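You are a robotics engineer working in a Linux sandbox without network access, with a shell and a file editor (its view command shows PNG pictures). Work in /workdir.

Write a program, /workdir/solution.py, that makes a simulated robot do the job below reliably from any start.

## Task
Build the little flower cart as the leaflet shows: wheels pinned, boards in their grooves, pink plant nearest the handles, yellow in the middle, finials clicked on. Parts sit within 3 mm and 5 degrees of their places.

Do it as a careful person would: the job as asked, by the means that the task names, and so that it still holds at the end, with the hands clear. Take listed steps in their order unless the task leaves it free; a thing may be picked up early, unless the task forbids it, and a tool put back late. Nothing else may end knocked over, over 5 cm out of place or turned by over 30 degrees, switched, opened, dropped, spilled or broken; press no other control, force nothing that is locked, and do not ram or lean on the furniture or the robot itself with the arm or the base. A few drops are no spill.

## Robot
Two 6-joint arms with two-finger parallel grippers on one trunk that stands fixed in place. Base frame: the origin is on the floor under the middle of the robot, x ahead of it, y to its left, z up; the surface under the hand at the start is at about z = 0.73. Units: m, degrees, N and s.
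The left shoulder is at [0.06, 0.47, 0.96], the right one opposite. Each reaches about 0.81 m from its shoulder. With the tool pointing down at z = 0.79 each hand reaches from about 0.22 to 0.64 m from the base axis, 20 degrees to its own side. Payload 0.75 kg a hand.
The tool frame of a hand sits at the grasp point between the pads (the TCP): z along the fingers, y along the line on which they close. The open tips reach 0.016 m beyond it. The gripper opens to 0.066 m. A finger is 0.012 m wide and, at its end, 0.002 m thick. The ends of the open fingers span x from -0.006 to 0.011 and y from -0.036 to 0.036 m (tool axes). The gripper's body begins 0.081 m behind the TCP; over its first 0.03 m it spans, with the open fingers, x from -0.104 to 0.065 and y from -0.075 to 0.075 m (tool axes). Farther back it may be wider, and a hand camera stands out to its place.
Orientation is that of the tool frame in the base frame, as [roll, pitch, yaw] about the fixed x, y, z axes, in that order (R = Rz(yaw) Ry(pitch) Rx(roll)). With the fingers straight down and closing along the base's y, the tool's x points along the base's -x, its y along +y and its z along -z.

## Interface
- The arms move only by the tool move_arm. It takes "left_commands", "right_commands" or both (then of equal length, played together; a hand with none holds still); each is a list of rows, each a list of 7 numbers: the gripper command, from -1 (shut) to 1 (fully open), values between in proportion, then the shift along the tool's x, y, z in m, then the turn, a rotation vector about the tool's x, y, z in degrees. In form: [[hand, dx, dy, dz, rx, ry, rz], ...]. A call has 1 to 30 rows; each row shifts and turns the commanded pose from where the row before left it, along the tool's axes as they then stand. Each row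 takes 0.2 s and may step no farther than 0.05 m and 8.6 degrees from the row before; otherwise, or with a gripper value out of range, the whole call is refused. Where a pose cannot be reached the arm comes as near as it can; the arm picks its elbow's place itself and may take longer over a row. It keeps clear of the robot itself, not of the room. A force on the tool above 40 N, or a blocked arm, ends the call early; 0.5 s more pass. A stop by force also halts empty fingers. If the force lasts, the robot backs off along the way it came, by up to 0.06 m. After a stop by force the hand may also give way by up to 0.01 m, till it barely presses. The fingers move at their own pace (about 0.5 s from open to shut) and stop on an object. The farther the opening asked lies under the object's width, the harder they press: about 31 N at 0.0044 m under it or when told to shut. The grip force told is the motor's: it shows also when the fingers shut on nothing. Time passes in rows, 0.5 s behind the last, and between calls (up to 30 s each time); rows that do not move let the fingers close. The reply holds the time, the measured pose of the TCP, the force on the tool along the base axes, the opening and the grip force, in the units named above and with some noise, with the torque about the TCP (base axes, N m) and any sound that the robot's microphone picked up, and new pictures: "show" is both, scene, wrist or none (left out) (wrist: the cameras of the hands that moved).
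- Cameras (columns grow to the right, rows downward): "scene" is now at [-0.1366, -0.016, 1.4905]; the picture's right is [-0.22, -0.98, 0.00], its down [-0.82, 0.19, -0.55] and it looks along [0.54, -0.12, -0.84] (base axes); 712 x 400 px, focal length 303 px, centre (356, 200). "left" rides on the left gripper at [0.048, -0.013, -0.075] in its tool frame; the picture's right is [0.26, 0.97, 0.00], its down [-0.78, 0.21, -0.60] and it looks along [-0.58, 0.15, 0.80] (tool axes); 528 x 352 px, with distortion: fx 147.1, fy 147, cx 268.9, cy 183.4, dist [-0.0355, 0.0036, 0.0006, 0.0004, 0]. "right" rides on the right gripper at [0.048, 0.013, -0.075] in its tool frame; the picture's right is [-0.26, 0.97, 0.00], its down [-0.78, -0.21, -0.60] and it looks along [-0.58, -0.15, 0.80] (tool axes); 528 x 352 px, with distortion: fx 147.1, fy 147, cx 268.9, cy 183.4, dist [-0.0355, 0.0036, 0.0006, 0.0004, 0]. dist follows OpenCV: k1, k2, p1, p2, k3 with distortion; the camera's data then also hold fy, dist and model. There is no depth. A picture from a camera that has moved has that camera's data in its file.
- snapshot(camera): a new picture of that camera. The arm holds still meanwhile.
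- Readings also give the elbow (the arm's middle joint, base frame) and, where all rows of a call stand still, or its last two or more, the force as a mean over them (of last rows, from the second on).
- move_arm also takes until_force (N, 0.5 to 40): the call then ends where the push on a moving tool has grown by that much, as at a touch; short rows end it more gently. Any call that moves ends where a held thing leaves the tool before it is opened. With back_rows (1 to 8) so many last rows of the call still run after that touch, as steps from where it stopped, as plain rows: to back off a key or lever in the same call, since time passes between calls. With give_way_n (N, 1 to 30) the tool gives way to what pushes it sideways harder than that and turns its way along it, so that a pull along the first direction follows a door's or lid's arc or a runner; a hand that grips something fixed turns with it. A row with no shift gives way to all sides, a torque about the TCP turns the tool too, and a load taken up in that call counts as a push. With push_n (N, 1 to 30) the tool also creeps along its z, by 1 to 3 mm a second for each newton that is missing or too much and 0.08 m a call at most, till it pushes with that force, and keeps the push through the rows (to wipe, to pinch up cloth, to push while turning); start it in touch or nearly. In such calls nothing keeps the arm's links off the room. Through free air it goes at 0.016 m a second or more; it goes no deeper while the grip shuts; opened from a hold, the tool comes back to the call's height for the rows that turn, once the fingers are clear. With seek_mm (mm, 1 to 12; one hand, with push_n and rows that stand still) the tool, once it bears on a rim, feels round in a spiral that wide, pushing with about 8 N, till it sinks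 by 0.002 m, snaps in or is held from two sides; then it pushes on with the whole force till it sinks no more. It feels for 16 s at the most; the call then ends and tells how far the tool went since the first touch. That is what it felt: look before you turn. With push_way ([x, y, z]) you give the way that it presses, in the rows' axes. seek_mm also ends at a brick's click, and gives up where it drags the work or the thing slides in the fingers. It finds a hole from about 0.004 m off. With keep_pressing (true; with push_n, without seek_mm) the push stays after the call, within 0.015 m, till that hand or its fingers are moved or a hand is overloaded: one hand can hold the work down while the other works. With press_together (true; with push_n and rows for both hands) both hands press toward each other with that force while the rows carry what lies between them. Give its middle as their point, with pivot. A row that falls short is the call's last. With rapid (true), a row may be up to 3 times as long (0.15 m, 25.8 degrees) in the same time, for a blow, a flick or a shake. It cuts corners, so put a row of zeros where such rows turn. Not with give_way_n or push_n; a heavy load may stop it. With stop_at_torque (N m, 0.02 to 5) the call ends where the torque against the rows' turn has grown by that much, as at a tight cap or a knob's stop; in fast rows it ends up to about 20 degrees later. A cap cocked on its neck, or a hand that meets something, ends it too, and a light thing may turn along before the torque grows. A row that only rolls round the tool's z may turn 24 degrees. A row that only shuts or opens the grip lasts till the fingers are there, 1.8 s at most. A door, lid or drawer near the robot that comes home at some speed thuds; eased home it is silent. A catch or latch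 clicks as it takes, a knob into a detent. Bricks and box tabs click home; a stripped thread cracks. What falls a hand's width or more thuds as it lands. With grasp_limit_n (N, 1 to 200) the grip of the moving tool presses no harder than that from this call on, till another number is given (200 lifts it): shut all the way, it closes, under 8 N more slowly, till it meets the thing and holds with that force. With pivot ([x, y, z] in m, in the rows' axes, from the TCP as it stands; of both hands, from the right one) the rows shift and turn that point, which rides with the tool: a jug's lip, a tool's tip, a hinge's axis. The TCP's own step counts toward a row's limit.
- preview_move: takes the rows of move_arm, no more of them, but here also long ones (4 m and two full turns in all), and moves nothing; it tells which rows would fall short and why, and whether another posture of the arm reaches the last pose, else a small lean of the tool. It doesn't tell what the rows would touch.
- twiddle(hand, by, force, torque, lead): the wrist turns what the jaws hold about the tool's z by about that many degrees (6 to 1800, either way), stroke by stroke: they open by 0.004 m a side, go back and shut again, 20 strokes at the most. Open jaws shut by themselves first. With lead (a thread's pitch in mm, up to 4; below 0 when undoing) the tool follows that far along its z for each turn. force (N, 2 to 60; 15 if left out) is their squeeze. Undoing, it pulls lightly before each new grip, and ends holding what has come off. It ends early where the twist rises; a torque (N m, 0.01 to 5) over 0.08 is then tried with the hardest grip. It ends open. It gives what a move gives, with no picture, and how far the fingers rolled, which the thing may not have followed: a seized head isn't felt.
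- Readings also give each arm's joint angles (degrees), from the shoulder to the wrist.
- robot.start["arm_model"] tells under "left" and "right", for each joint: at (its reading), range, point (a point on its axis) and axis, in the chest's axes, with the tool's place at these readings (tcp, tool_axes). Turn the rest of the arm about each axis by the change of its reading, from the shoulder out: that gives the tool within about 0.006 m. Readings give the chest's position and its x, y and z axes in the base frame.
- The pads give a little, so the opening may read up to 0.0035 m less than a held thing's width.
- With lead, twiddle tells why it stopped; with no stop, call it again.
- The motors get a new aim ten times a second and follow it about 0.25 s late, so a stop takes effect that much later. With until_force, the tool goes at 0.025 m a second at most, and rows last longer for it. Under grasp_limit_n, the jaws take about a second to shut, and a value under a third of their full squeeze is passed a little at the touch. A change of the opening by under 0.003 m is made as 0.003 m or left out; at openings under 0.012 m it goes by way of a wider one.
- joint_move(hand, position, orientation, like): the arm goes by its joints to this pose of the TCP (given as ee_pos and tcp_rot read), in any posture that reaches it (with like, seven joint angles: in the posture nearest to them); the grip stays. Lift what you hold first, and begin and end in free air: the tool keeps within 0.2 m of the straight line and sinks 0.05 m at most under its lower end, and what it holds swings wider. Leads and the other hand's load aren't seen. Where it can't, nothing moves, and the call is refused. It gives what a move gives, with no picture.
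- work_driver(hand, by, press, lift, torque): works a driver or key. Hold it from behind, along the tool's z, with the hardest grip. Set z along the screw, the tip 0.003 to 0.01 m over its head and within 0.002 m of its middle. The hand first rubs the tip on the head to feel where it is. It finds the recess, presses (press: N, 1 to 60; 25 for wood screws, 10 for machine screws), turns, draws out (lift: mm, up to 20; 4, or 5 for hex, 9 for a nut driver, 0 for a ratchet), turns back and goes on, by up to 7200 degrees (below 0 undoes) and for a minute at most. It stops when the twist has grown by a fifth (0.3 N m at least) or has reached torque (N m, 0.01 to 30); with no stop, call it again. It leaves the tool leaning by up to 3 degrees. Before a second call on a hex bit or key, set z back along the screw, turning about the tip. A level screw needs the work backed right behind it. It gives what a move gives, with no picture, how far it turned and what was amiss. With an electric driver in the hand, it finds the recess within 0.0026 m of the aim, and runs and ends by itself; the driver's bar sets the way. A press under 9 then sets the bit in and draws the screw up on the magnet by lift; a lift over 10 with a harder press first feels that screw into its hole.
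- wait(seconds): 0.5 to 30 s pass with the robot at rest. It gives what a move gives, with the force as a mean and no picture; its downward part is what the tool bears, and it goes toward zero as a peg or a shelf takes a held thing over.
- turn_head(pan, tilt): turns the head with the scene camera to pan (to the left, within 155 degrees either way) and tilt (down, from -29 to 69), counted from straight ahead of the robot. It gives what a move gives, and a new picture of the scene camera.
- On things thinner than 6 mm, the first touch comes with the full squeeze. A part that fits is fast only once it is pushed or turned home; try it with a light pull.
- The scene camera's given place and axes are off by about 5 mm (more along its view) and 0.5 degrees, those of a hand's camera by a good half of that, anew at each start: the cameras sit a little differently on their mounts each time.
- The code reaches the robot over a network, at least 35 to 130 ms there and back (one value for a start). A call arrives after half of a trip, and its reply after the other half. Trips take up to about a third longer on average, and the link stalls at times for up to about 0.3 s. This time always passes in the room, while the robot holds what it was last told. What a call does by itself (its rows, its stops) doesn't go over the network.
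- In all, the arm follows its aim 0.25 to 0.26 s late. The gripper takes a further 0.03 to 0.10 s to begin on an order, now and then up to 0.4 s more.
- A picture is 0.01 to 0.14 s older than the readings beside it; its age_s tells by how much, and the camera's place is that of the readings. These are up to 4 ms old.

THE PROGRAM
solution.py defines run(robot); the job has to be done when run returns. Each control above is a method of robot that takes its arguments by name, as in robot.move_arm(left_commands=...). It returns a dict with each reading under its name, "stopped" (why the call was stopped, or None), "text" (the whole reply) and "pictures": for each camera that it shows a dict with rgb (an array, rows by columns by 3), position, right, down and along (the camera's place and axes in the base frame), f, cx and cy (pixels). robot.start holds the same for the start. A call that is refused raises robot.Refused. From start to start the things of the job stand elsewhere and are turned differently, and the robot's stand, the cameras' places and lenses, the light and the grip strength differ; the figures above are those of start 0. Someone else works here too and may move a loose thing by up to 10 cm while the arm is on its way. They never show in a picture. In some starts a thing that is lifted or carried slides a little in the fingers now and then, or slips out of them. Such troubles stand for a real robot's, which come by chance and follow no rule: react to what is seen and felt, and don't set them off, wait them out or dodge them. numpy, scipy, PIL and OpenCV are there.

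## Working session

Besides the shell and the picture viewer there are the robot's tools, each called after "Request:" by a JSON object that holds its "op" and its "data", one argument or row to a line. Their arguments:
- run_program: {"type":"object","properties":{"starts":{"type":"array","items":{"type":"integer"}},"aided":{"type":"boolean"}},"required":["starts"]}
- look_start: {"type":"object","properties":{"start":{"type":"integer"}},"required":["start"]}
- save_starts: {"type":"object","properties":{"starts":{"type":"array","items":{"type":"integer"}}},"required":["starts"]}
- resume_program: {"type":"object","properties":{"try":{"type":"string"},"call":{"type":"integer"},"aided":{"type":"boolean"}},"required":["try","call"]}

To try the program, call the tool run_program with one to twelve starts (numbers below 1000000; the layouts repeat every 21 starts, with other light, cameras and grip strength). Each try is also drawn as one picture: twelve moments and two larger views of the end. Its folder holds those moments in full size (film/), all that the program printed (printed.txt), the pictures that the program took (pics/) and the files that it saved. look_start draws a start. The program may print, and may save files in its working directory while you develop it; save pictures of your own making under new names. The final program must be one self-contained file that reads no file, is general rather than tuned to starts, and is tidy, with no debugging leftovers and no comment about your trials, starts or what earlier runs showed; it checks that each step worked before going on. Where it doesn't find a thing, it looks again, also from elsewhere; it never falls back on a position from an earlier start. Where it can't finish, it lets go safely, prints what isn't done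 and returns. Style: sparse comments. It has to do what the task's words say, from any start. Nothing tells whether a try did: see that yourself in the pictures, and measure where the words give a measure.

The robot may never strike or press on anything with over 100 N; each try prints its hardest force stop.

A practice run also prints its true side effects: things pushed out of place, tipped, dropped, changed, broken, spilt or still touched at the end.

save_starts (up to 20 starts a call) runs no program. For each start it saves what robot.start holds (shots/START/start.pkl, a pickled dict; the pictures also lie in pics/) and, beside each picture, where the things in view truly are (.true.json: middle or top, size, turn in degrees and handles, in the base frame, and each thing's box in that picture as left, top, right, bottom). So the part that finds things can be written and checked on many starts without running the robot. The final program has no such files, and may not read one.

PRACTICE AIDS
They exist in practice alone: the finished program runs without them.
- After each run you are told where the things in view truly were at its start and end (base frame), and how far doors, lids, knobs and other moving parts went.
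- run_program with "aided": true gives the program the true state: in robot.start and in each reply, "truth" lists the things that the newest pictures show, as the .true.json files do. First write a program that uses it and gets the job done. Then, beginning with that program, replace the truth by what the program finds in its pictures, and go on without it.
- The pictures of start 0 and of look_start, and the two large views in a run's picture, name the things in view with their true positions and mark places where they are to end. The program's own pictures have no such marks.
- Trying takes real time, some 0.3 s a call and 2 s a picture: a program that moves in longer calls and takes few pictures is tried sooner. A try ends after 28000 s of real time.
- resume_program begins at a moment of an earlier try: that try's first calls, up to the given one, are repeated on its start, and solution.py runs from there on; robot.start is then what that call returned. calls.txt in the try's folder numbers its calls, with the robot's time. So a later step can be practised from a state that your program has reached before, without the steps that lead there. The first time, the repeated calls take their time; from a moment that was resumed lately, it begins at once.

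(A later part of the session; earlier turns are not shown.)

```bash
cd /workdir && ls runs/044_start105 && ls runs/044_start105/pics | wc -l && ls runs/044_start105/pics | tail -5 && cat runs/044_start105/printed.txt | head -20 && cat dev/wrap.py && cat dev/off.py && cat dev/build.py
```

```text
calls.txt
film
film.png
pics
printed.txt
solution.py
252
739_left.png
743_right.json
743_right.png
745_left.json
745_left.png
Trouble with fitting a linch pin: the cart is not where it was
Trouble with fitting a linch pin: right arm: it found no way there; nothing moved
Trouble with fitting a linch pin: no hand can get at the linch pin
Not done: fitting a linch pin, fitting a tail board, fitting a side board, fitting a side board, fitting a pink plant, fitting a yellow plant, fitting a purple plant, fitting a pole, fitting a pole, fitting a canopy, fitting a finial, fitting a finial, clicking the finials on, the last check

# ======================================================================== development only
import pickle, time, os, sys, traceback, glob
from PIL import Image
import warnings; warnings.simplefilter('ignore')
class Spy:
    Refused = Exception
    def __init__(s, robot, n=0): s.robot, s.n, s.start, s.t, s.Refused, s.truth = robot, n, robot.start, 0, robot.Refused, {}
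    def __getattr__(s, name):
        if name.startswith('__'): raise AttributeError(name)
        def call(**k):
            r = getattr(s.robot, name)(**k); s.n += 1; s.t = r.get('time', s.t)
            if name == 'snapshot' and r.get('truth'): spot(r['truth'])
            if r.get('stopped'): note('STOP', r['stopped'])
            snd = [l for l in r.get('text', '').split('\n') if 'sound' in l.lower() or 'heard' in l.lower() or 'microphone' in l.lower()]
            if snd: note('SOUND', snd)
            return r
        return call
    def __getstate__(s): return {'n': s.n}
TRUTH = []; KNOWN = {}; JOB = [None]
def spot(truth):
    TRUTH.append((SPY.n, truth))
    for t in truth:
        if 'centre' not in t: continue
        c = np.array(t['centre']); old = KNOWN.setdefault(t['name'], [])
        if any(np.linalg.norm(c - o) < 0.006 for o in old): continue
        held = JOB[0] and any(a.load and np.linalg.norm(a.load.middle() - c) < 0.03 for a in JOB[0].arms)
        placed = JOB[0] and any(p.found() and np.linalg.norm(p.middle() - c) < 0.015 for p in JOB[0].parts + JOB[0].racks)
        if old and not held and not placed: note('TRUTH', t['name'], mm(c), t.get('yaw'))
        old.append(c)
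SPY = None; T0 = time.process_time()
def note(*a): print('#%d %.0fs' % (SPY.n, SPY.t), *a, file=LOGF, flush=True)
def show(T): return '[%.1f %.1f %.1f | %.1f %.1f %.1f]' % (*T[:3, 3] * 1000, *Rotation.from_matrix(T[:3, :3]).as_euler('xyz', degrees=True))
def mm(v): return np.array2string(np.asarray(v) * 1000, precision=1, suppress_small=True, separator=',').replace(' ', '').replace('\n', '')
def traced(cls, name, after):
    f = getattr(cls, name)
    @functools.wraps(f)
    def g(self, *a, **k):
        r = f(self, *a, **k); after(r, self, *a, **k); return r
    setattr(cls, name, g)
def before(cls, name, pre):
    f = getattr(cls, name)
    @functools.wraps(f)
    def g(self, *a, **k):
        pre(self, *a, **k); return f(self, *a, **k)
    setattr(cls, name, g)
CUR = {'sight': None}
def angle(a, b): return np.arccos(np.clip(unit(a) @ unit(b), -1, 1)) / DEG
before(Arm, 'read', lambda a, r: setattr(a, 'reply', r))
def flush():
    s = CUR['sight']; CUR['sight'] = None
    if s is None: return
    print('  @%d %s:' % (s.n, s.camera.name), ' '.join(s.lines), file=LOGF, flush=True)
    sc = 2; im = cv2.resize(s.view.rgb.clip(0, 255).astype(np.uint8), None, fx=sc, fy=sc, interpolation=cv2.INTER_CUBIC)
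    for uv, nn, res in s.Es:
        for k, (p, n) in enumerate(zip(uv, nn)):
            t = np.array([n[1], -n[0]]) * 0.5; a = ((p + 0.5 - t) * sc - 0.5) * 16; b = ((p + 0.5 + t) * sc - 0.5) * 16
            col = (0, 255, 255) if res is None else ((0, 255, 0) if abs(res[k]) < 0.5 else (255, 255, 0) if abs(res[k]) < 1.0 else (255, 0, 255))
            cv2.line(im, tuple(int(x) for x in a), tuple(int(x) for x in b), col, 1, cv2.LINE_AA, 4)
    Image.fromarray(im[::-1, ::-1] if s.camera.name != 'scene' else im).save('o%04d.jpg' % s.n, quality=88)
def new_sight(r, self, arm=None):
    flush(); r.n, r.lines, r.Es = SPY.n, [], []; CUR['sight'] = r
    if SAVE_STATES: pickle.dump(pack(self), open('s%04d.pkl' % SPY.n, 'wb'))
FITS = []
traced(Fit, 'run', lambda r, f, *a: FITS.append(f))
before(Sight, 'fit', lambda s, *a, **k: FITS.clear())
def on_fit(found, s, *things, doubting=()):
    if not FITS or not hasattr(s, 'lines'): return
    f = FITS[-1]
    if len(FITS) > 1:
        took = f.good.any() and f.match > FITS[0].match + 0.05 + 2 / FITS[0].seen and f.score > 1.15 * FITS[0].score + 2
        s.lines.append('{%s %.2f>%.2f}' % ('BOLD' if took else 'no', FITS[0].match, f.match)); f = f if took else FITS[0]
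    if things[0].name == 'finger': s.lines.append('f%.2f' % f.match)
    else:
        for k, t in enumerate(things):
            s.lines.append('%s%s %.2f/%.0f~%.1f' % ('' if f.good[k] else '!', t.name.replace(' rack', 'R').split()[0][:6], f.matches[k], f.edges.seen[k], 1000 * np.linalg.norm(f.y[6 * k + 6:6 * k + 9] - (carried(f.cam, f.bodies[f.wanted[k]][1]) @ f.y[:6])[:3])))
        s.lines.append(';')
    if f.seen > 2:
        uv = f.pixels(f.y)[0]
        for k in range(len(things)):
            m = f.edges.owner == k; s.Es.append((uv[m], f.edges.normal[m], np.where(f.like > 0.04, f.miss, 9)[m] if f.good[k] else None))
traced(Eyes, 'sight', new_sight); traced(Sight, 'fit', on_fit)
traced(Sight, 'presence', lambda r, s, t: s.lines.append('(%s %.2f)' % (t.name.split()[0][:6], r)) if hasattr(s, 'lines') else 0)
before(Job, 'recover', lambda s: (flush(), note('RECOVER', LASTT[0])))
LASTT = ['']
def _t(s, m): Exception.__init__(s, m); LASTT[0] = m
Trouble.__init__ = _t
before(Eyes, 'choose', lambda *a: FITS.clear())
traced(Eyes, 'choose', lambda r, s, p, sight, rivals: sight.lines.append('<%s %s>' % (p.name.split()[0][:6], np.round([f.score for f in FITS], 1).tolist())) if len(FITS) > 1 and hasattr(sight, 'lines') else 0)
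traced(Eyes, 'find', lambda r, s, part, *a, **k: note('find', part.name, r and show(part.pose())))
before(Job, 'grip', lambda s, m: (flush(), note('TAKE', m.part.name, m.arm.side, 'cost %.1f g%d skew %d' % (m.cost, m.g, m.grasp.skew), show(m.part.pose()), 'tilt %.0f %.0f' % tuple(angle(x.stops(m.g, t)[0][:3, 2], -EZ) for x, t in zip((m.source, m.target), m.picks)))))
traced(Arm, 'jaws', lambda r, a, gap, **k: note('gap %.1f' % (a.gap * 1000)) if gap == 0 else 0)
traced(Arm, 'glide', lambda r, a, T, *x, **k: note('glide', a.side[0], 'miss', mm(a.miss(T, PAD)), 'F', np.round(a.reply[a.side + '_ft_force']).astype(int).tolist()) if VERBOSE else 0)
traced(Fitting, 'measure', lambda r, s, t=False: (flush(), note('touch' if t else 'measure', mm(s.shifts - s.out * s.slot.depth), 'doubt %.2f' % (s.doubt() * 1000) if not t else '')))
traced(Fitting, 'release', lambda r, s: (flush(), note('RELEASED', s.slot.name, mm(s.shifts), show(s.part.T))))
traced(Fitting, 'watch', lambda r, s: note('watch', len(s.cameras), '%.0f' % (1000 * np.linalg.norm(s.cameras[-1].camera.pose()[:3, 3] - s.part.middle()))))
traced(Arm, 'press', lambda r, a, q, n: note('press', a.side[0], n, mm(a.miss(a.tool(q), PAD)), a.reply[a.side + '_ft_force'], mm(a.gap)))
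before(Part, 'level', lambda s: note('tipped', show(s.T)) if angle(s.T[:3, 2], EZ) > 0.7 else 0)
class Pack(pickle.Pickler):
    def persistent_id(s, o): return NAMES.get(id(o))
class Unpack(pickle.Unpickler):
    def persistent_load(s, k): return SHARED[k] if k != 'robot' else SPY
SHARED = {k: v for k, v in list(globals().items()) if isinstance(v, (Shape, type)) and getattr(v, '__module__', __name__) == Shape.__module__}
SHARED.update({'F%d' % i: v for i, v in enumerate(FINGERS)}); SHARED.update({'P' + k: v for k, v in PLANTS.items()}); SHARED.update({'K' + k: v for k, v in KINDS.items()})
SHARED.update({'G%s%d' % (k, i): g for k, v in KINDS.items() for i, g in enumerate(v.grasps)})
NAMES = {id(v): k for k, v in SHARED.items()}
def pack(job):
    import io
    def enc(o):
        if id(o) in NAMES: return ('@', NAMES[id(o)])
        if o is SPY: return ('@', 'robot')
        if isinstance(o, View): return ('@', 'view', o.f, o.c, o.dist, o.size)
        if isinstance(o, Kind): return ('@', 'none')
        if isinstance(o, Shape): return ('@', 'box', o.low / MM, o.high / MM)
        if type(o).__name__ in SHARED and not isinstance(o, type):
            if id(o) not in objs:
                objs[id(o)] = None; objs[id(o)] = (type(o).__name__, {k: enc(v) for k, v in vars(o).items() if k not in ('reply',)})
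            return ('@', 'obj', id(o))
        if isinstance(o, list): return [enc(x) for x in o]
        if isinstance(o, dict): return {k: enc(v) for k, v in o.items()}
        return o
    objs = {}; root = enc(job); return root, objs
def unpack(data):
    SHARED.setdefault("Gmissing", None)
    root, objs = data; made = {k: object.__new__(SHARED[v[0]]) for k, v in objs.items()}
    def dec(o):
        if isinstance(o, tuple) and len(o) > 1 and isinstance(o[0], str) and o[0] == '@':
            if o[1] == 'obj': return made[o[2]]
            if o[1] == 'box': return Shape([box(UNKNOWN, *zip(o[2], o[3]))])
            if o[1] == 'view': v = object.__new__(View); v.f, v.c, v.dist, v.size = o[2:]; return v
            return SPY if o[1] == 'robot' else None if o[1] == 'none' else SHARED.get(o[1])
        if isinstance(o, list): return [dec(x) for x in o]
        if isinstance(o, dict): return {k: dec(v) for k, v in o.items()}
        return o
    for k, v in objs.items(): made[k].__dict__.update(dec(v[1]))
    for o in made.values():
        if type(o).__name__ == 'Part' and o.kind is None: o.kind = KINDS[o.name]
    return dec(root)
def upgrade(job):
    new = leaflet_steps()
    for a, b in zip(new, job.slots): a.part, a.fast = b.part, b.fast
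    for p in job.parts + job.racks: p.__dict__.setdefault('last_seen', None); p.__dict__.setdefault('shunned', []); p.__dict__.setdefault('awry', p.__dict__.get('dropped', False))
    for a in job.arms: a.__dict__.setdefault('mishaps', 0)
    job.slots = new; d = job.__dict__; d.setdefault('checked', False); d.setdefault('chance', np.random.default_rng(0)); d['tugged'] = d['tugged'] if np.ndim(d.get('tugged')) else np.zeros(3); job.world.__dict__.setdefault('berth', 0.015); job.world.__dict__.setdefault('strangers', []); d.setdefault('surveyed', job.cart.found())
    d.setdefault('station', job.cart.pose() if job.cart.found() and job.cart.T[0, 3] < 0.39 else None)
class Enough(BaseException): pass
def step_index(job):
    words, action = next(job.undone(), ('', None))
    if action is None: return 19
    if isinstance(action, functools.partial): return 2 + job.slots.index(action.args[0])
    return {'survey': 0, 'bring_cart': 1, 'click_finials': 17, 'put_rack_back': 18, 'check': 18}[action.__name__]
DONE = set()
def on_step(job, *a):
    i = step_index(job); flush()
    if i not in DONE:
        DONE.add(i); note('STEP', i, 'cpu %.0f' % (time.process_time() - T0))
        try:
            if SAVE_CK: b = pickle.dumps((SPY.n, i, pack(job))); open('ck%02d.pkl' % i, 'wb').write(b)
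        except Exception as e: note('CKFAIL', repr(e))
    if i > LAST: raise Enough()
SAVE_CK = True
for name in ('survey', 'bring_cart', 'fill', 'click_finials', 'put_rack_back', 'check'): before(Job, name, on_step)
def guarded(name):
    f = getattr(Job, name)
    @functools.wraps(f)
    def g(*a, **k):
        try: return f(*a, **k)
        except Exception as e:
            if not isinstance(e, Trouble): flush(); note('EXC', traceback.format_exc()); LASTT[0] = repr(e)
            raise
    setattr(Job, name, g)
for name in ('survey', 'bring_cart', 'fill', 'click_finials', 'put_rack_back', 'check', 'recover'): guarded(name)
traced(Eyes, 'sits', lambda r, s, p, *a: (flush(), note('SITS', p.name, r)))
real_run = run
def run(robot):
    global SPY, LOGF, Job
    LOGF = open('log.txt', 'w'); SPY = Spy(robot, RESUME[0] if RESUME else 0)
    if RESUME:
        job = unpack(RESUME[2]); upgrade(job)
        if HOOK: HOOK(job)
    else: job = Job(SPY)
    JOB[0] = job; Job = lambda robot: job
    try:
        real_run(SPY); flush(); note('END', step_index(job), [(s.name[:4], mm(offset(s.T, inv(job.cart.pose()) @ s.part.pose())[:3])) for s in job.slots if s.filled() and job.cart.found()])
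    except Enough: print('ended at step', step_index(job))
    except Exception:
        flush(); note(traceback.format_exc()); print('failed', traceback.format_exc()[-200:])
    pickle.dump(TRUTH, open('truth.pkl', 'wb'))
"""offline dry run: perfect servo, perfect vision"""
exec(open('/workdir/dev/lib.py').read())
exec(open('/workdir/dev/wrap.py').read())
LAST=99; VERBOSE=0; SAVE_STATES=0; RESUME=HOOK=None; SAVE_CK=False; LOGF=sys.stdout
class Fake:
    Refused=Exception
    def __init__(s,n):
        s.start=pickle.load(open(f'/workdir/shots/{n}/start.pkl','rb')); s.r={k:v for k,v in s.start.items() if k!='pictures'}; s.r['stopped']=None; s.job=None; s.r['text']=''
    def set(s,side,T):
        a=[x for x in s.job.arms if x.side==side][0]; q=solve(a.shoulder,T)
        s.r[side+'_ee_pos']=T[:3,3]; s.r[side+'_tcp_rot']=Rotation.from_matrix(T[:3,:3]).as_euler('xyz',degrees=True); s.r[side+'_joint angles']=np.insert(q*a.signs,2,0)
    def sync(s,job):
        s.job=job
        for a in job.arms: s.set(a.side,chain(a.shoulder,a.q)[2]); s.r[a.side+'_finger_gap']=a.gap; a.reply=s.r
    def out(s,dt): s.r['time']+=dt; return dict(s.r)
    def joint_move(s,hand,position,orientation,like):
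        s.set(hand,pose(position,Rotation.from_euler('xyz',orientation,degrees=True).as_matrix())); return s.out(0.9)
    def move_arm(s,**k):
        for side in ('left','right'):
            rows=k.get(side+'_commands'); T=told_pose(s.r,side)
            if rows is None: continue
            for r in rows: T=T@pose(r[1:4],turn(np.array(r[4:])*DEG))
            s.set(side,T); g=(rows[-1][0]+1)*0.033
            s.r[side+'_finger_gap']=g if g>0 else s.width; n=len(rows)
        return s.out(0.7+0.2*n)
    def wait(s,seconds): return s.out(seconds)
    def turn_head(s,**k): return s.out(1)
    def snapshot(s,camera): return {'pictures':s.start['pictures']}
def dry():
    before(Job,'tug',lambda s,p,g,*a: note('TUG',p.name,mm((g-p.T)[:2,3])))
    Servo.lag=lambda s,q,w: np.zeros(6); Servo.learn=lambda *a: None
    def fit(s,*things,doubting=()):
        f=s.trace(*things); found=[t for t,n in zip(things,f.edges.seen) if n>5]
        if found: s.world.correct(f.J,f.noise,f.y,f.foreseen())
        s.found+=found; return found
    Sight.fit=fit; Sight.presence=lambda s,t: 0.6
    def find(s,part,sight,near=None): part.inspected=True; return True
    Eyes.find=find; Eyes.glance=lambda s: None; Eyes.overview=lambda s: s.park_both()
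    def click(s): s.slots[-1].fast=s.slots[-2].fast=True
    f=Job.click_finials
    def cf(s):
        try: f(s)
        except Trouble as e:
            if 'clicked' not in str(e): raise
        click(s)
    cf.__name__='click_finials'; Job.click_finials=cf
    before(Job,'grip',lambda s,m: setattr(SPY.robot,'width',m.grasp.width))
    global flush
    def flush():
        s=CUR['sight']; CUR['sight']=None
        if s is not None and VERBOSE: print('  @%d %s:'%(s.n,s.camera.name),' '.join(s.lines))
def checkpoint(run,step):
    global SPY
    SPY=Spy(Fake(0)); job=unpack(pickle.load(open(glob.glob(f'/workdir/runs/{run}*/ck{step:02d}.pkl')[0],'rb'))[2]); upgrade(job); SPY.robot.sync(job); return job
import re,ast
def layout(s):
    L=[]
    for f in glob.glob(f'/workdir/shots/{s}/pics/*.true.json')+glob.glob(f'/workdir/shots/{s}/*.true.json'):
        d=json.load(open(f)); L+=d if isinstance(d,list) else d.get('things',[])
    if s<10:
        for x in pickle.load(open(f'/workdir/runs/011_start{s}/log.pkl','rb')):
            for r in x:
                if isinstance(r,dict) and r.get('truth'): L+=r['truth']
    U=[]
    for t in L:
        if 'centre' in t and not any(u['name']==t['name'] and np.linalg.norm(np.subtract(u['centre'],t['centre']))<0.02 for u in U): U.append(t)
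    return U
def from_truth(s):
    global SPY
    SPY=Spy(Fake(s)); job=Job(SPY); SPY.robot.sync(job); L=layout(s); get=lambda n:[t for t in L if t['name']==n]
    flat=lambda t:pose((*t['centre'][:2],TABLE),rz(t['yaw'])); sg=sigmas((1,1,0.1),(0.05,0.05,0.3)); miss=[]
    job.canopy.set(None,flat(get('striped canopy')[0]),sg); job.cart.set(None,flat(get('cart chassis')[0])@pose((0.02,0,0)),sg)
    for p,c in zip(job.parts[2:5],PLANTS): p.set(None,flat(get(c+' potted plant')[0]),sg)
    F=get('ball finial')
    for p,t in zip(job.parts[5:7],F+[dict(centre=[0.6,0.5-0.1*i,0.739],yaw=50) for i in range(2)]): p.set(None,pose(t['centre'],rz(t['yaw']+180)@ry(81)),sg)
    W=get('wheel rack'); B=get('board rack'); wh=get('cart wheel'); po=get('canopy pole'); sb=get('side board'); tb=get('tail board')
    if W: T=flat(W[0])
    elif len(wh)==2: T=pose((*np.mean([t['centre'][:2] for t in wh],0),TABLE),rz(wh[0]['yaw']))@pose((0.045,0,0))
    elif len(po)==2: T=pose((*np.mean([t['centre'][:2] for t in po],0),TABLE),rz(po[0]['yaw']))@pose((-0.065,0,0))
    else: T=pose((0.58,-0.27,TABLE),rz(-88)); miss.append('W')
    job.racks[0].set(None,T,sg)
    if B: T=flat(B[0])
    elif tb: T=flat(tb[0])@pose((0,-0.05,0))
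    elif len(sb)==2: T=pose((*np.mean([t['centre'][:2] for t in sb],0),TABLE),rz(sb[0]['yaw']))@pose((0,0.025,0))
    else: T=pose((0.47,0.31,TABLE),rz(-88)); miss.append('B')
    job.racks[1].set(None,T,sg)
    lying=[t for t in get('linch pin') if t['centre'][2]<0.745]; pins=[p for p in job.parts if p.name=='linch pin']
    for p,t in zip(pins,lying): p.set(None,pose(t['centre'],rz(t['yaw'])@ry(90))@pose((0,0,0.0015)),sg)
    for p in job.parts+job.racks: p.inspected=True
    job.surveyed=True; job.world.strangers=[Shape([box(UNKNOWN,(527,600),np.array((-480,-424))+100*(s==5),(730,800))])]
    for a in job.arms:
        a.stands_at(pose(a.shoulder*(1,1.17,1)+(0.24,0,0.09),ry(180)))
        job.world.reset(a.k_offsets,np.eye(6)*(0.15*DEG)**2); job.world.reset(a.camera.k,np.diag(sigmas(0.4,0.15)**2))
    SPY.robot.sync(job); job.info='W %s lying %d finials %d %s'%(show(job.racks[0].T),len(lying),len(F),miss); return job
def picture(run,n):
    """the picture behind overlay number n"""
    d=(glob.glob(f'/workdir/runs/{run}')+glob.glob(f'/workdir/runs/{run}*'))[0]
    os_=sorted(int(f[-8:-4]) for f in glob.glob(d+'/o*.jpg')); ps=sorted(glob.glob(d+'/pics/*.png'),key=lambda f:int(os.path.basename(f).split('_')[0]))
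    calls=[l.split() for l in open(d+'/calls.txt')]; snaps=[int(c[0]) for c in calls if c[-1]=='snapshot']
    k=len(snaps)-snaps.index(n); return load(ps[-k])
def sight_at(job,run,n,gap=None):
    v=picture(run,n); name=v.path.split('_')[-1][:-4]
    if name=='scene': s=Sight(job.world,job.head,v)
    else:
        a=job.arms[name=='right']; a.stands_at(v.told@inv(a.mount))
        if gap is not None:
            a.gap=gap
            for sg,f in zip((-1,1),a.fingers): f.T=pose((0,sg*gap/2,0))
        s=Sight(job.world,a.camera,v)
    s.lines=[]; s.Es=[]; s.n=n; return s

def look_at(job,run,n,*parts,gap=0.066):
    s=sight_at(job,run,n,gap); job.sight=lambda arm=None: s; SPY.n=n; CUR['sight']=s
    if s.camera is not job.head: job.look(s.camera.parent,*parts)
    return s
"""build.py [final] [last=N] [resume=RUN:STEP] [verbose=1] [hook=file] [states=1]"""
import sys,glob,pickle,base64,zlib
o=dict(a.split('=') if '=' in a else (a,1) for a in sys.argv[1:])
src=''.join(open(f).read() for f in sorted(glob.glob('/workdir/dev/[0-9][0-9]_*.py')))
if 'final' not in o:
    src+=open('/workdir/dev/wrap.py').read()+'\nLAST=%s; VERBOSE=%s; SAVE_STATES=%s; RESUME=HOOK=None\n'%(o.get('last',99),o.get('verbose',0),o.get('states',0))
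    if 'resume' in o:
        r,s=o['resume'].split(':'); f=glob.glob(f'/workdir/runs/{r}*/ck{int(s):02d}.pkl')[0]; b=open(f,'rb').read()
        print(f,'call',pickle.loads(b)[0]); src+='import base64,zlib\nRESUME=pickle.loads(zlib.decompress(base64.b64decode(%r)))\n'%base64.b64encode(zlib.compress(b))
    if 'hook' in o: src+=open(o['hook']).read()
compile(src,'solution.py','exec'); open('/workdir/solution.py','w').write(src)
```

View /workdir/runs/044_start105/film.png

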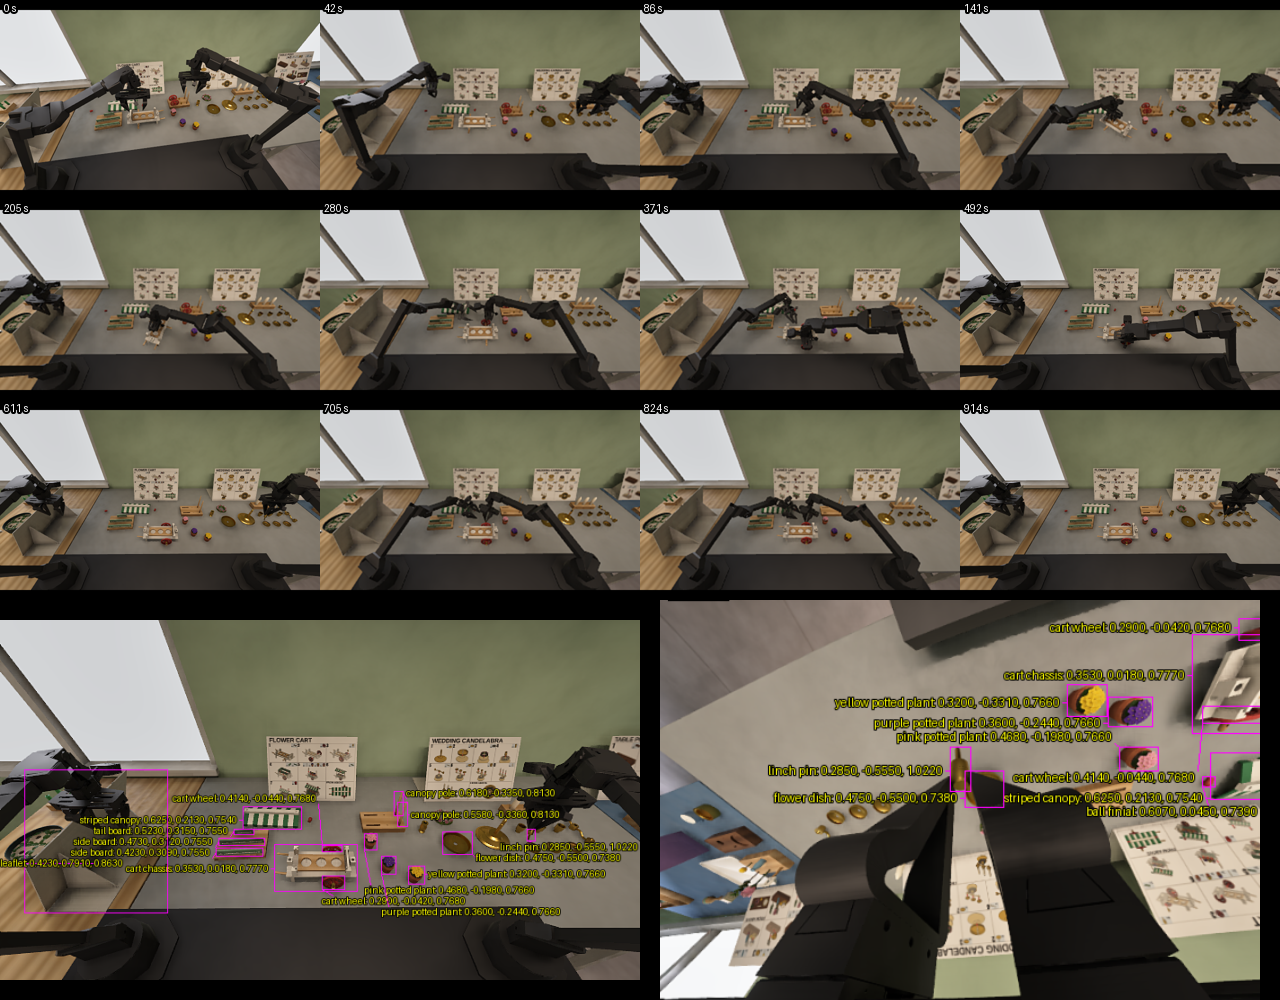

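View /workdir/runs/044_start108/film.png

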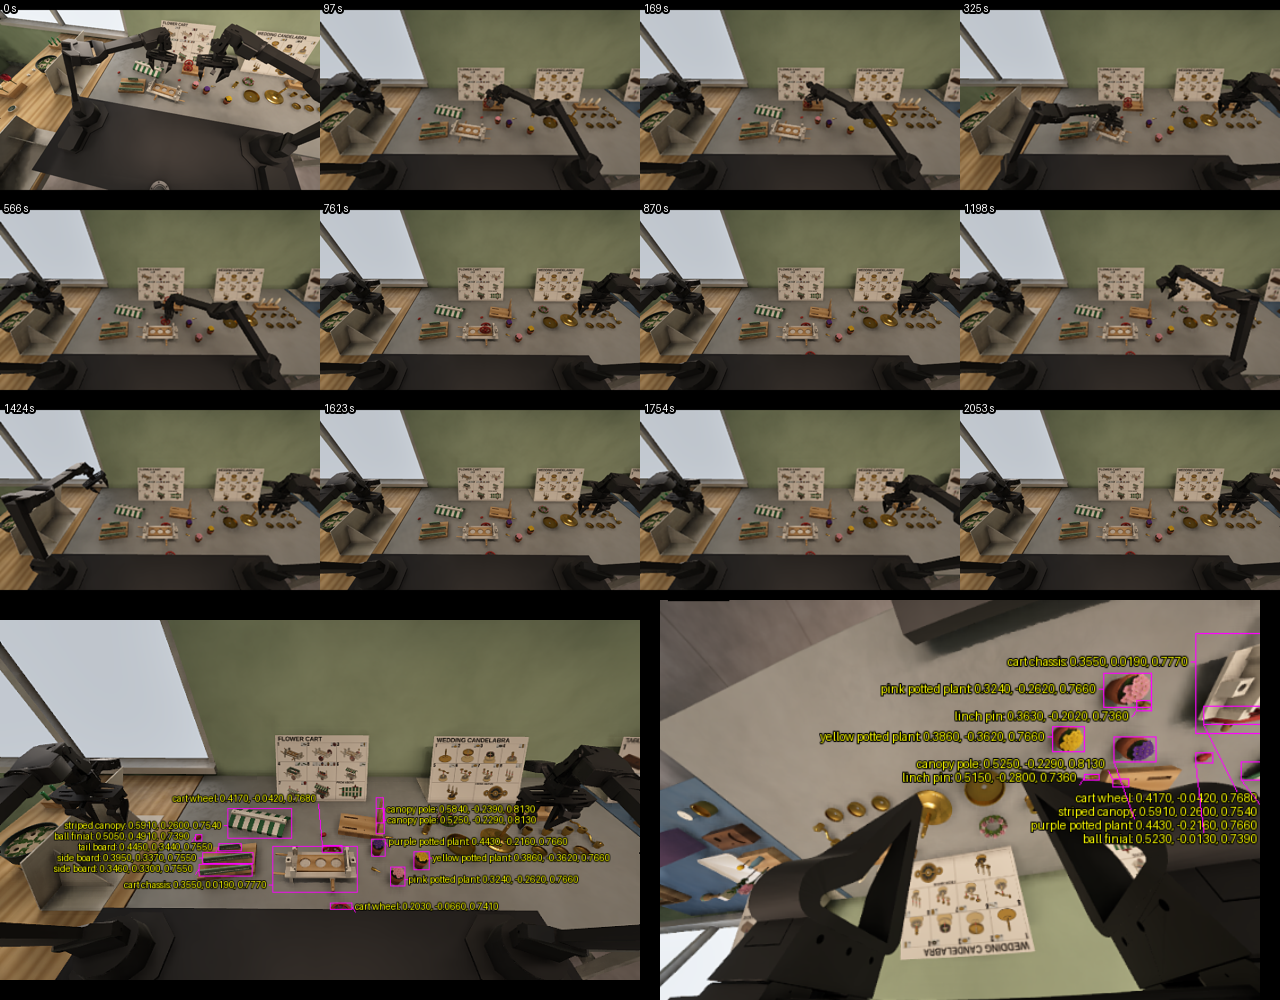

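View /workdir/runs/044_start109/film.png

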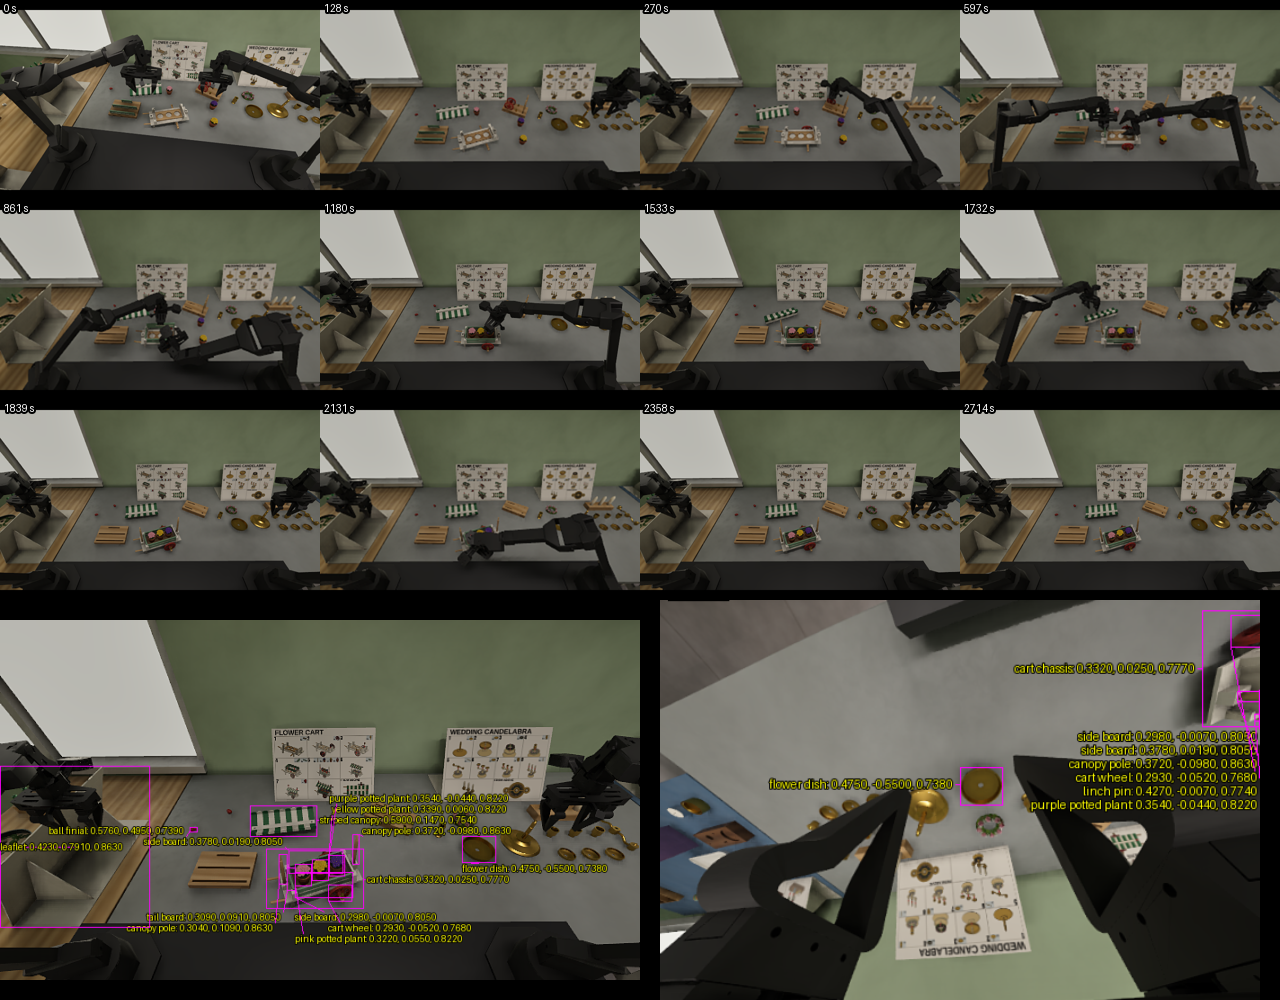

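```bash
cd /workdir && cat dev/70_job.py | head -330
```

```text
# ---------------------------------------------------------------- the job

HANDED = ('wheel', 'side board', 'tail board', 'pole')  # these are passed from hand to hand if they lie the wrong way


class Job(Eyes):
    def __init__(self, robot):
        super().__init__(robot)
        self.station, self.attempt, self.checked, self.tugged = None, None, False, np.zeros(3)

    def source(self, part):
        if part.held():
            return InHand(part.parent)
        out = EZ * 0.02
        if part.parent in self.racks:
            out[2] += part.parent.shape.high[2] + TABLE - put(part.pose(), part.shape.hull)[:, 2].min()
        elif part.parent:
            slot = min((s for s in self.slots if s.name == part.name),
                       key=lambda s: np.linalg.norm(self.slot_site(part, s).T - part.pose(), axis=0)[3])
            out = self.slot_site(part, slot).out
        return Site(part, part.pose(), out, True)

    def zone(self, T):
        """The room that the cart and the work on it take up."""
        return Shape([box(UNKNOWN, (-168, 128), (-62, 62), (0, 100)), box(UNKNOWN, (-10, 90), (-130, 130), (0, 100))]), T

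    def reserved(self):
        return [self.zone(self.cart.pose())] if self.cart.found() else []

    def spots(self, part, keep_free, count):
        """Bare places on the table that are easy to reach, with their costs."""
        points = np.c_[lattice(np.arange(24, 58, 2), np.arange(-40, 50, 2)) / 100, np.full(17 * 45, TABLE + 0.01)]
        bodies = Room(self.arms[0], [part], keep_free, True).bodies
        room = np.min([shape.distance(put(inv(T), points)) for shape, T in bodies], 0) - part.shape.radius
        handy = (0.33, 0.25), (0.33, -0.25), (0.22, 0)
        cost = np.min([(np.linalg.norm(points[:, :2] - spot, axis=1) / 0.12) ** 2 for spot in handy], 0)
        cost += (np.minimum(room - 0.04, 0) / 0.02) ** 2
        cost[room < 0.005] = np.inf
        spots = []
        while len(spots) < count and cost.min() < np.inf:
            spots.append((cost.min(), points[cost.argmin()] * (1, 1, 0)))
            cost[np.linalg.norm(points - points[cost.argmin()], axis=1) < 0.07] = np.inf
        return spots

    def resting_sites(self, part, keep_free, count):
        return [(cost + rest.cost, Site(part, T, EZ * 0.025), Site(part, T, EZ * 0.02, True))
                for cost, spot in self.spots(part, keep_free, count) for rest in part.kind.rests if rest.cost < FALLEN
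                for T in pose(spot) @ rest.poses(part.shape, 20)]

    def slot_site(self, part, slot):
        cart = self.cart.pose()
        return Site(part, cart @ slot.T, cart[:3, :3] @ slot.out * (slot.depth + slot.clear), slot=slot)

    @staticmethod
    def heed(sight):
        if sight.moved:
            raise Trouble(f'the {sight.moved[0].name} is not where it was')

    def grip(self, move):
        """Closes the fingers on a part; returns the pose of the tool that was aimed at."""
        arm, part, grasp = move.arm, move.part, move.grasp
        base = part.parent if isinstance(part.parent, Part) else part

        def aim(back):
            return part.pose() @ move.turns[0] @ grasp.T @ pose((0, 0, -back))

        self.attempt = part, aim(0)[:3, :3]
        if not part.held():
            self.park(self.other(arm))
        arm.jaws(grasp.opening)
        self.go(arm, arm.reach(aim(grasp.back)))
        for back in (grasp.back - 0.02, 0):
            base.loosen(ON_TABLE / 8)
            sight = self.look(arm, part)
            if sight.presence(part) < (-0.1 if any(t.rides_on(base) for t in sight.found) else 0.4):
                part.inspected = base.inspected = False
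                raise Trouble(f'the {part.name} is not where it was')
            self.heed(sight)
            arm.glide(aim(back))
        arm.grasp = grasp
        arm.jaws(grasp.width - 0.002 if part in self.racks else 0)
        if not -SQUEEZE < arm.gap - grasp.width < 0.003 + abs(grasp.skew) * 0.0003:
            self.let_go(arm)
            part.inspected = False
            raise Trouble(f'missed the {part.name}')
        return aim(0)

    def take(self, move):
        arm, part, holder, aim = move.arm, move.part, move.part.parent, self.grip(move)
        d = offset(pose(PAD), inv(arm.pose()) @ aim @ pose(PAD)) * (1, 0, 1, 0, 1, 0)
        part.set(arm, nudged(pose(PAD), d) @ pose(-PAD) @ inv(move.grasp.held), sigmas((1, 0.3, 0.8), (1.5, 3, 1.5)), PAD)
        arm.load, arm.mishaps, part.awry = part, 0, False
        arm.servo.weigh(0.2 + 10 * part.shape.radius)
        for slot in self.slots:
            slot.part = None if slot.part is part else slot.part
        if holder in self.arms:
            self.let_go(holder)
            self.park(holder)
        elif holder:
            holder.loosen(ON_TABLE / 5)
        arm.glide(shifted(arm.pose(), move.source.out), 0.008, holder is None)

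    def let_go(self, arm):
        arm.load = None
        arm.servo.weigh(0.02)
        arm.jaws(arm.grasp.opening)
        arm.glide(arm.pose() @ pose((0, 0, -arm.grasp.back)))

    def set_down(self, arm, goal):
        part = arm.load
        sight = self.look(arm, part)
        if part is not self.cart and not part.awry:
            self.heed(sight)
        for height in (*np.arange(0.022, 0.009, -0.003)[:5 * part.awry], 0.007, 0.004, 0.0015, -0.001):
            tool = shifted(goal, EZ * height) @ inv(part.T)
            arm.glide(tool, 0.008, height > 0.005 and not part.awry)
            if arm.miss(tool, PAD)[2] < -0.002:
                break
        part.set(None, shifted(goal, (part.pose() - goal)[:3, 3] * (1, 1, 0)), ON_TABLE / 3)
        self.let_go(arm)
        self.look(arm, part)
        if part.awry:
            part.lose()

    def carry(self, move):
        if move.arm.load is None:
            self.take(move)
        goal = move.target.T @ move.turns[1]
        self.go(move.arm, move.arm.reach(shifted(goal, move.target.out) @ inv(move.part.T)))
        return goal

    def best(self, routes):
        moves = cheapest(self.arms, routes)
        if moves is None:
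            raise Trouble(f'no hand can get at the {routes[0][1][0][0].part.name}' if routes else 'the table is full')
        return moves[0]

    def set_aside(self, part, keep_free):
        self.inspect(part)
        source = self.source(part)
        move = self.best([(cost, [(source, site)]) for cost, site, _ in self.resting_sites(part, keep_free, 10)])
        self.set_down(move.arm, self.carry(move))

    def cart_ways(self, station):
        """Ways for the chassis to the station, turning either way round, early, late or all along."""
        T = self.cart.pose()
        d, turning = offset(T, station)[:3], wrap(heading(station[:3, 0]) - heading(T[:3, 0]))
        for by, early in itertools.product((turning, turning - 360 * np.sign(turning)), (1, 0.3, 3)):
            if abs(by) < 215:
                steps = np.linspace(0, 1, 3 + int(abs(by) / 7 + np.linalg.norm(d) * 40))
                yield abs(by) * DEG + (early != 1) / 4, [pose(T[:3, 3] + d * k ** early, rz(by * k) @ T[:3, :3]) for k in steps]

    def large(self, besides):
        things = [t for t in self.world.solids() if t.shape.radius > 0.09 and t.parent is None and t is not besides]
        return [(t.shape, t.pose()) for t in things] + [(shape, pose()) for shape in self.world.strangers]

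    def in_the_way(self, keep_free):
        return [part for part in self.loose() if part.found() and part.shape.radius < 0.09
                and gaps(keep_free, part.middle()[None], part.shape.radius)[0] < 0.005]

    def choose_station(self):
        """The way, past the racks and the canopy, to where both hands can work on the cart."""
        fixed = self.large(self.cart)
        outline, zone, best = skin(CHASSIS, 0.03, 0)[:, :3], skin(self.zone(None)[0], 0.03, 0)[:, :3], (np.inf, None)
        xs, ys, yaws = (0.35, 0.365, 0.38), (0, -0.01, 0.01, -0.02, 0.02, -0.04), (-90, -80, -100, -70, -110)
        for x, y, yaw in itertools.product(xs, ys, yaws):
            T = pose((x, y, TABLE), rz(yaw))
            for cost, way in self.cart_ways(T):
                cost += ((x - 0.35) / 0.02) ** 2 + (y / 0.025) ** 2 + ((yaw + 90) / 12) ** 2
                if cost < best[0]:
                    points = np.concatenate([put(U, outline) for U in way[1:]] + [put(T, zone)])
                    cost += (max(0.012 - gaps(fixed, points, 0).min(), 0) / 0.004) ** 2
                    best = min(best, (cost, way), key=lambda option: option[0])
        return best[1]

    def bring_cart(self):
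        """Sets aside what stands in the way and shifts the chassis, just above the table, to where it is built."""
        self.overview()
        self.inspect(self.cart)
        way = self.choose_station()
        keep_free = [(CHASSIS, T) for T in way] + [self.zone(way[-1])]
        for part in self.in_the_way(keep_free):
            self.set_aside(part, keep_free)
        turning = sum(abs(offset(A, B)[5]) for A, B in zip(way, way[1:]))
        for leg in np.array_split(np.array(way[1:]), 1 + int(turning / DEG / 105)):
            lift = EZ * 0.005
            move = self.best([(0, [(Site(self.cart, self.cart.pose(), lift, True), Site(self.cart, leg[-1], lift))])])
            self.take(move)
            for T in leg:
                move.arm.glide(shifted(T, lift) @ inv(self.cart.T), 0.02)
            self.set_down(move.arm, leg[-1])
        self.station = way[-1]

    def routes(self, parts, slot):
        """The ways to the slot: straight there, or with a new hold after a stop on the table or in the other pin hole."""
        routes, holes = [], [s for s in self.slots if s is not slot and s.name == slot.name == 'linch pin' and not s.filled()]
        for part in parts:
            source, target = self.source(part), self.slot_site(part, slot)
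            routes.append((0, [(source, target)]))
            if part.name not in HANDED and part is not self.canopy:
                stops = self.resting_sites(part, self.reserved(), 8)
                routes += [(4 + cost, [(source, down), (up, target)]) for cost, down, up in stops]
                for hole in (self.slot_site(part, s) for s in holes):
                    routes.append((8, [(source, hole), (hole, target)]))
                    routes += [(12 + cost, [(source, down), (up, hole), (hole, target)]) for cost, down, up in stops]
        return routes

    def hand_over(self, part, slot):
        """Picks up a part that lies the wrong way and holds it out to the other hand; returns that hand's move."""
        if not part.held():
            source = self.source(part)
            self.take(self.best([(0, [(source, source)])]))
        giver, target, routes = part.parent, self.slot_site(part, slot), []
        for bearing, tilt, roll in itertools.product((60, 90, 120), (35, 50, 65), range(0, 360, 30)):
            tool = pose((0.38, 0, 1.02), rz(-bearing * np.sign(giver.shoulder[1])) @ ry(180 - tilt) @ rz(roll))
            if giver.strain(tool) < 10:
                routes.append((giver.strain(tool), [(Site(part, tool @ part.T, EZ * 0.005, True, giver=giver), target)]))
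        move = self.best(routes)
        self.park(move.arm)
        self.go(giver, giver.reach(move.source.T @ inv(part.T)))
        part.unsettle()
        self.look(giver, part)
        return move

    def drag(self, part, goal):
        """The ways to drag a large thing: held itself, or towed by a pole that stands in it if it will follow in line."""
        by, handles = offset(part.T, goal)[:3], [(0, part)]
        for pole in self.parts:
            if pole.parent is part and pole.name == 'pole':
                line = unit(offset(part.T, pole.pose())[:3])
                handles += [(6, pole)] * bool(by @ line > 0 and np.linalg.norm(cross(by, line)) < 0.018)
        return [(cost, [(Site(handle, handle.pose(), DRAGGED, True), Site(handle, shifted(handle.pose(), by), DRAGGED, True))])
                for cost, handle in handles]

    def crowding(self, part, goal, sparing):
        """The room that a large thing sweeps on its way to a goal, and the small things in it."""
        swept = [(part.shape, T) for T in np.linspace(part.T, goal, 4)[1:]]
        return swept, [other for other in self.in_the_way(swept) if other is not sparing]

    def tug(self, part, goal, sparing=None):
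        """Drags a large thing over the table."""
        swept, others = self.crowding(part, goal, sparing)
        for other in others:
            self.set_aside(other, swept + self.reserved())
        by, move = offset(part.pose(), goal)[:3], self.best(self.drag(part, goal))
        self.grip(move)
        before = part.T
        move.arm.glide(shifted(move.arm.pose(), by + DRAGGED), 0.008, False)
        part.set(None, shifted(before, by), ON_TABLE / 2)
        self.let_go(move.arm)
        self.look(move.arm, part)
        if part in self.racks:
            self.tugged = self.tugged + offset(before, part.T)[:3]

    def tugs(self, part, sparing):
        """The places that a large thing can be dragged to, with their costs."""
        around = self.large(part) + self.reserved() * (part is not self.cart)
        around += [(sparing.shape, sparing.pose())] * (sparing.parent is None and sparing is not part)
        outline = skin(part.shape, 0.01, 0)[:, :3]
        least = min(gaps(around, put(part.T, outline), 0).min(), 0.004)
        for R in ROUND[::3]:
            for length in (0.025, 0.05, 0.075, 0.1):
                goal = shifted(part.T, R[:, 0] * length)
                if gaps(around, put(goal, outline), 0).min() < least:
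                    break
                yield 0.5 + 4 * (part is self.cart) + length / 0.04 + 1.5 * len(self.crowding(part, goal, sparing)[1]), goal

    def access(self, part, other=None, T=None):
        """How hard a part is to get at, or would be with another thing at T."""
        other = other or self.head
        kept, other.T = other.T, T
        source = self.source(part)
        moves = cheapest(self.arms, [(0, [(source, source)])], 10 + 2 * part.kind.costs.max())
        other.T = kept
        return moves[0].cost if moves else 99

    def clear_way(self, part):
        """Helps the hands get at a part: sets aside a small thing, or drags a large one. Returns whether it did."""
        options, rack = [(self.access(part) - 4.5, None)], self.racks[0]
        if options[0][0] < 1:
            return False
        keep_free = self.reserved() + [(Shape([Ball(UNKNOWN, (0, 0, 0), 120)]), pose(part.middle()))]
        on_top = part.parent is None and put(part.T, part.shape.hull)[:, 2].min() > TABLE + 0.012
        for other in self.parts + [rack]:
            if not other.found() or np.linalg.norm(other.middle() - part.middle()) > other.shape.radius + 0.12:
                continue
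            if other is not part and other.shape.radius < 0.06 and other.parent in (None, rack):
                options.append((self.access(part, other), functools.partial(self.set_aside, other, keep_free)))
            elif other in (rack, self.canopy, self.cart) and other.parent is None and not on_top:
                for cost, goal in sorted(self.tugs(other, part), key=lambda tug: tug[0]):
                    bound = min(option[0] for option in options)
                    cost += self.access(part, other, goal) if cost < bound else 0
                    if cost < bound and cheapest(self.arms, self.drag(other, goal)):
                        options.append((cost, functools.partial(self.tug, other, goal, part)))
        action = min(options, key=lambda option: option[0])[1]
        if action:
            action()
            part.inspected &= not part.awry
        return bool(action)

    def put_rack_back(self):
        self.inspect(self.racks[0])
        self.tug(self.racks[0], shifted(self.racks[0].T, -self.tugged))
        self.checked = False

    def fill(self, slot):
        self.glance()
        self.inspect(self.cart)
        slot.part = None
        for _ in range(8):
            fixed = [s.part for s in self.slots if s.filled() and (s is not self.slots[3] or slot is not self.slots[2])]
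            parts = [p for p in self.parts if p.name == slot.name and p not in fixed]
            parts = [p for p in parts if p.held()] or [p for p in parts if p.rides_on(self.cart)] or parts
            for part in parts:
                self.inspect(part)
            part = parts[0]
            if not part.held():
                part = min(parts, key=self.access)
                if self.clear_way(part):
                    continue
            moves = cheapest(self.arms, self.routes(parts, slot))
            if not moves and part.name not in HANDED:
                self.set_aside(part, self.reserved())
                continue
            move = moves[0] if moves else self.hand_over(part, slot)
            goal = self.carry(move)
            if move.target.slot:
                return Fitting(self, move.arm, move.target.slot, move.turns[1]).run()
```

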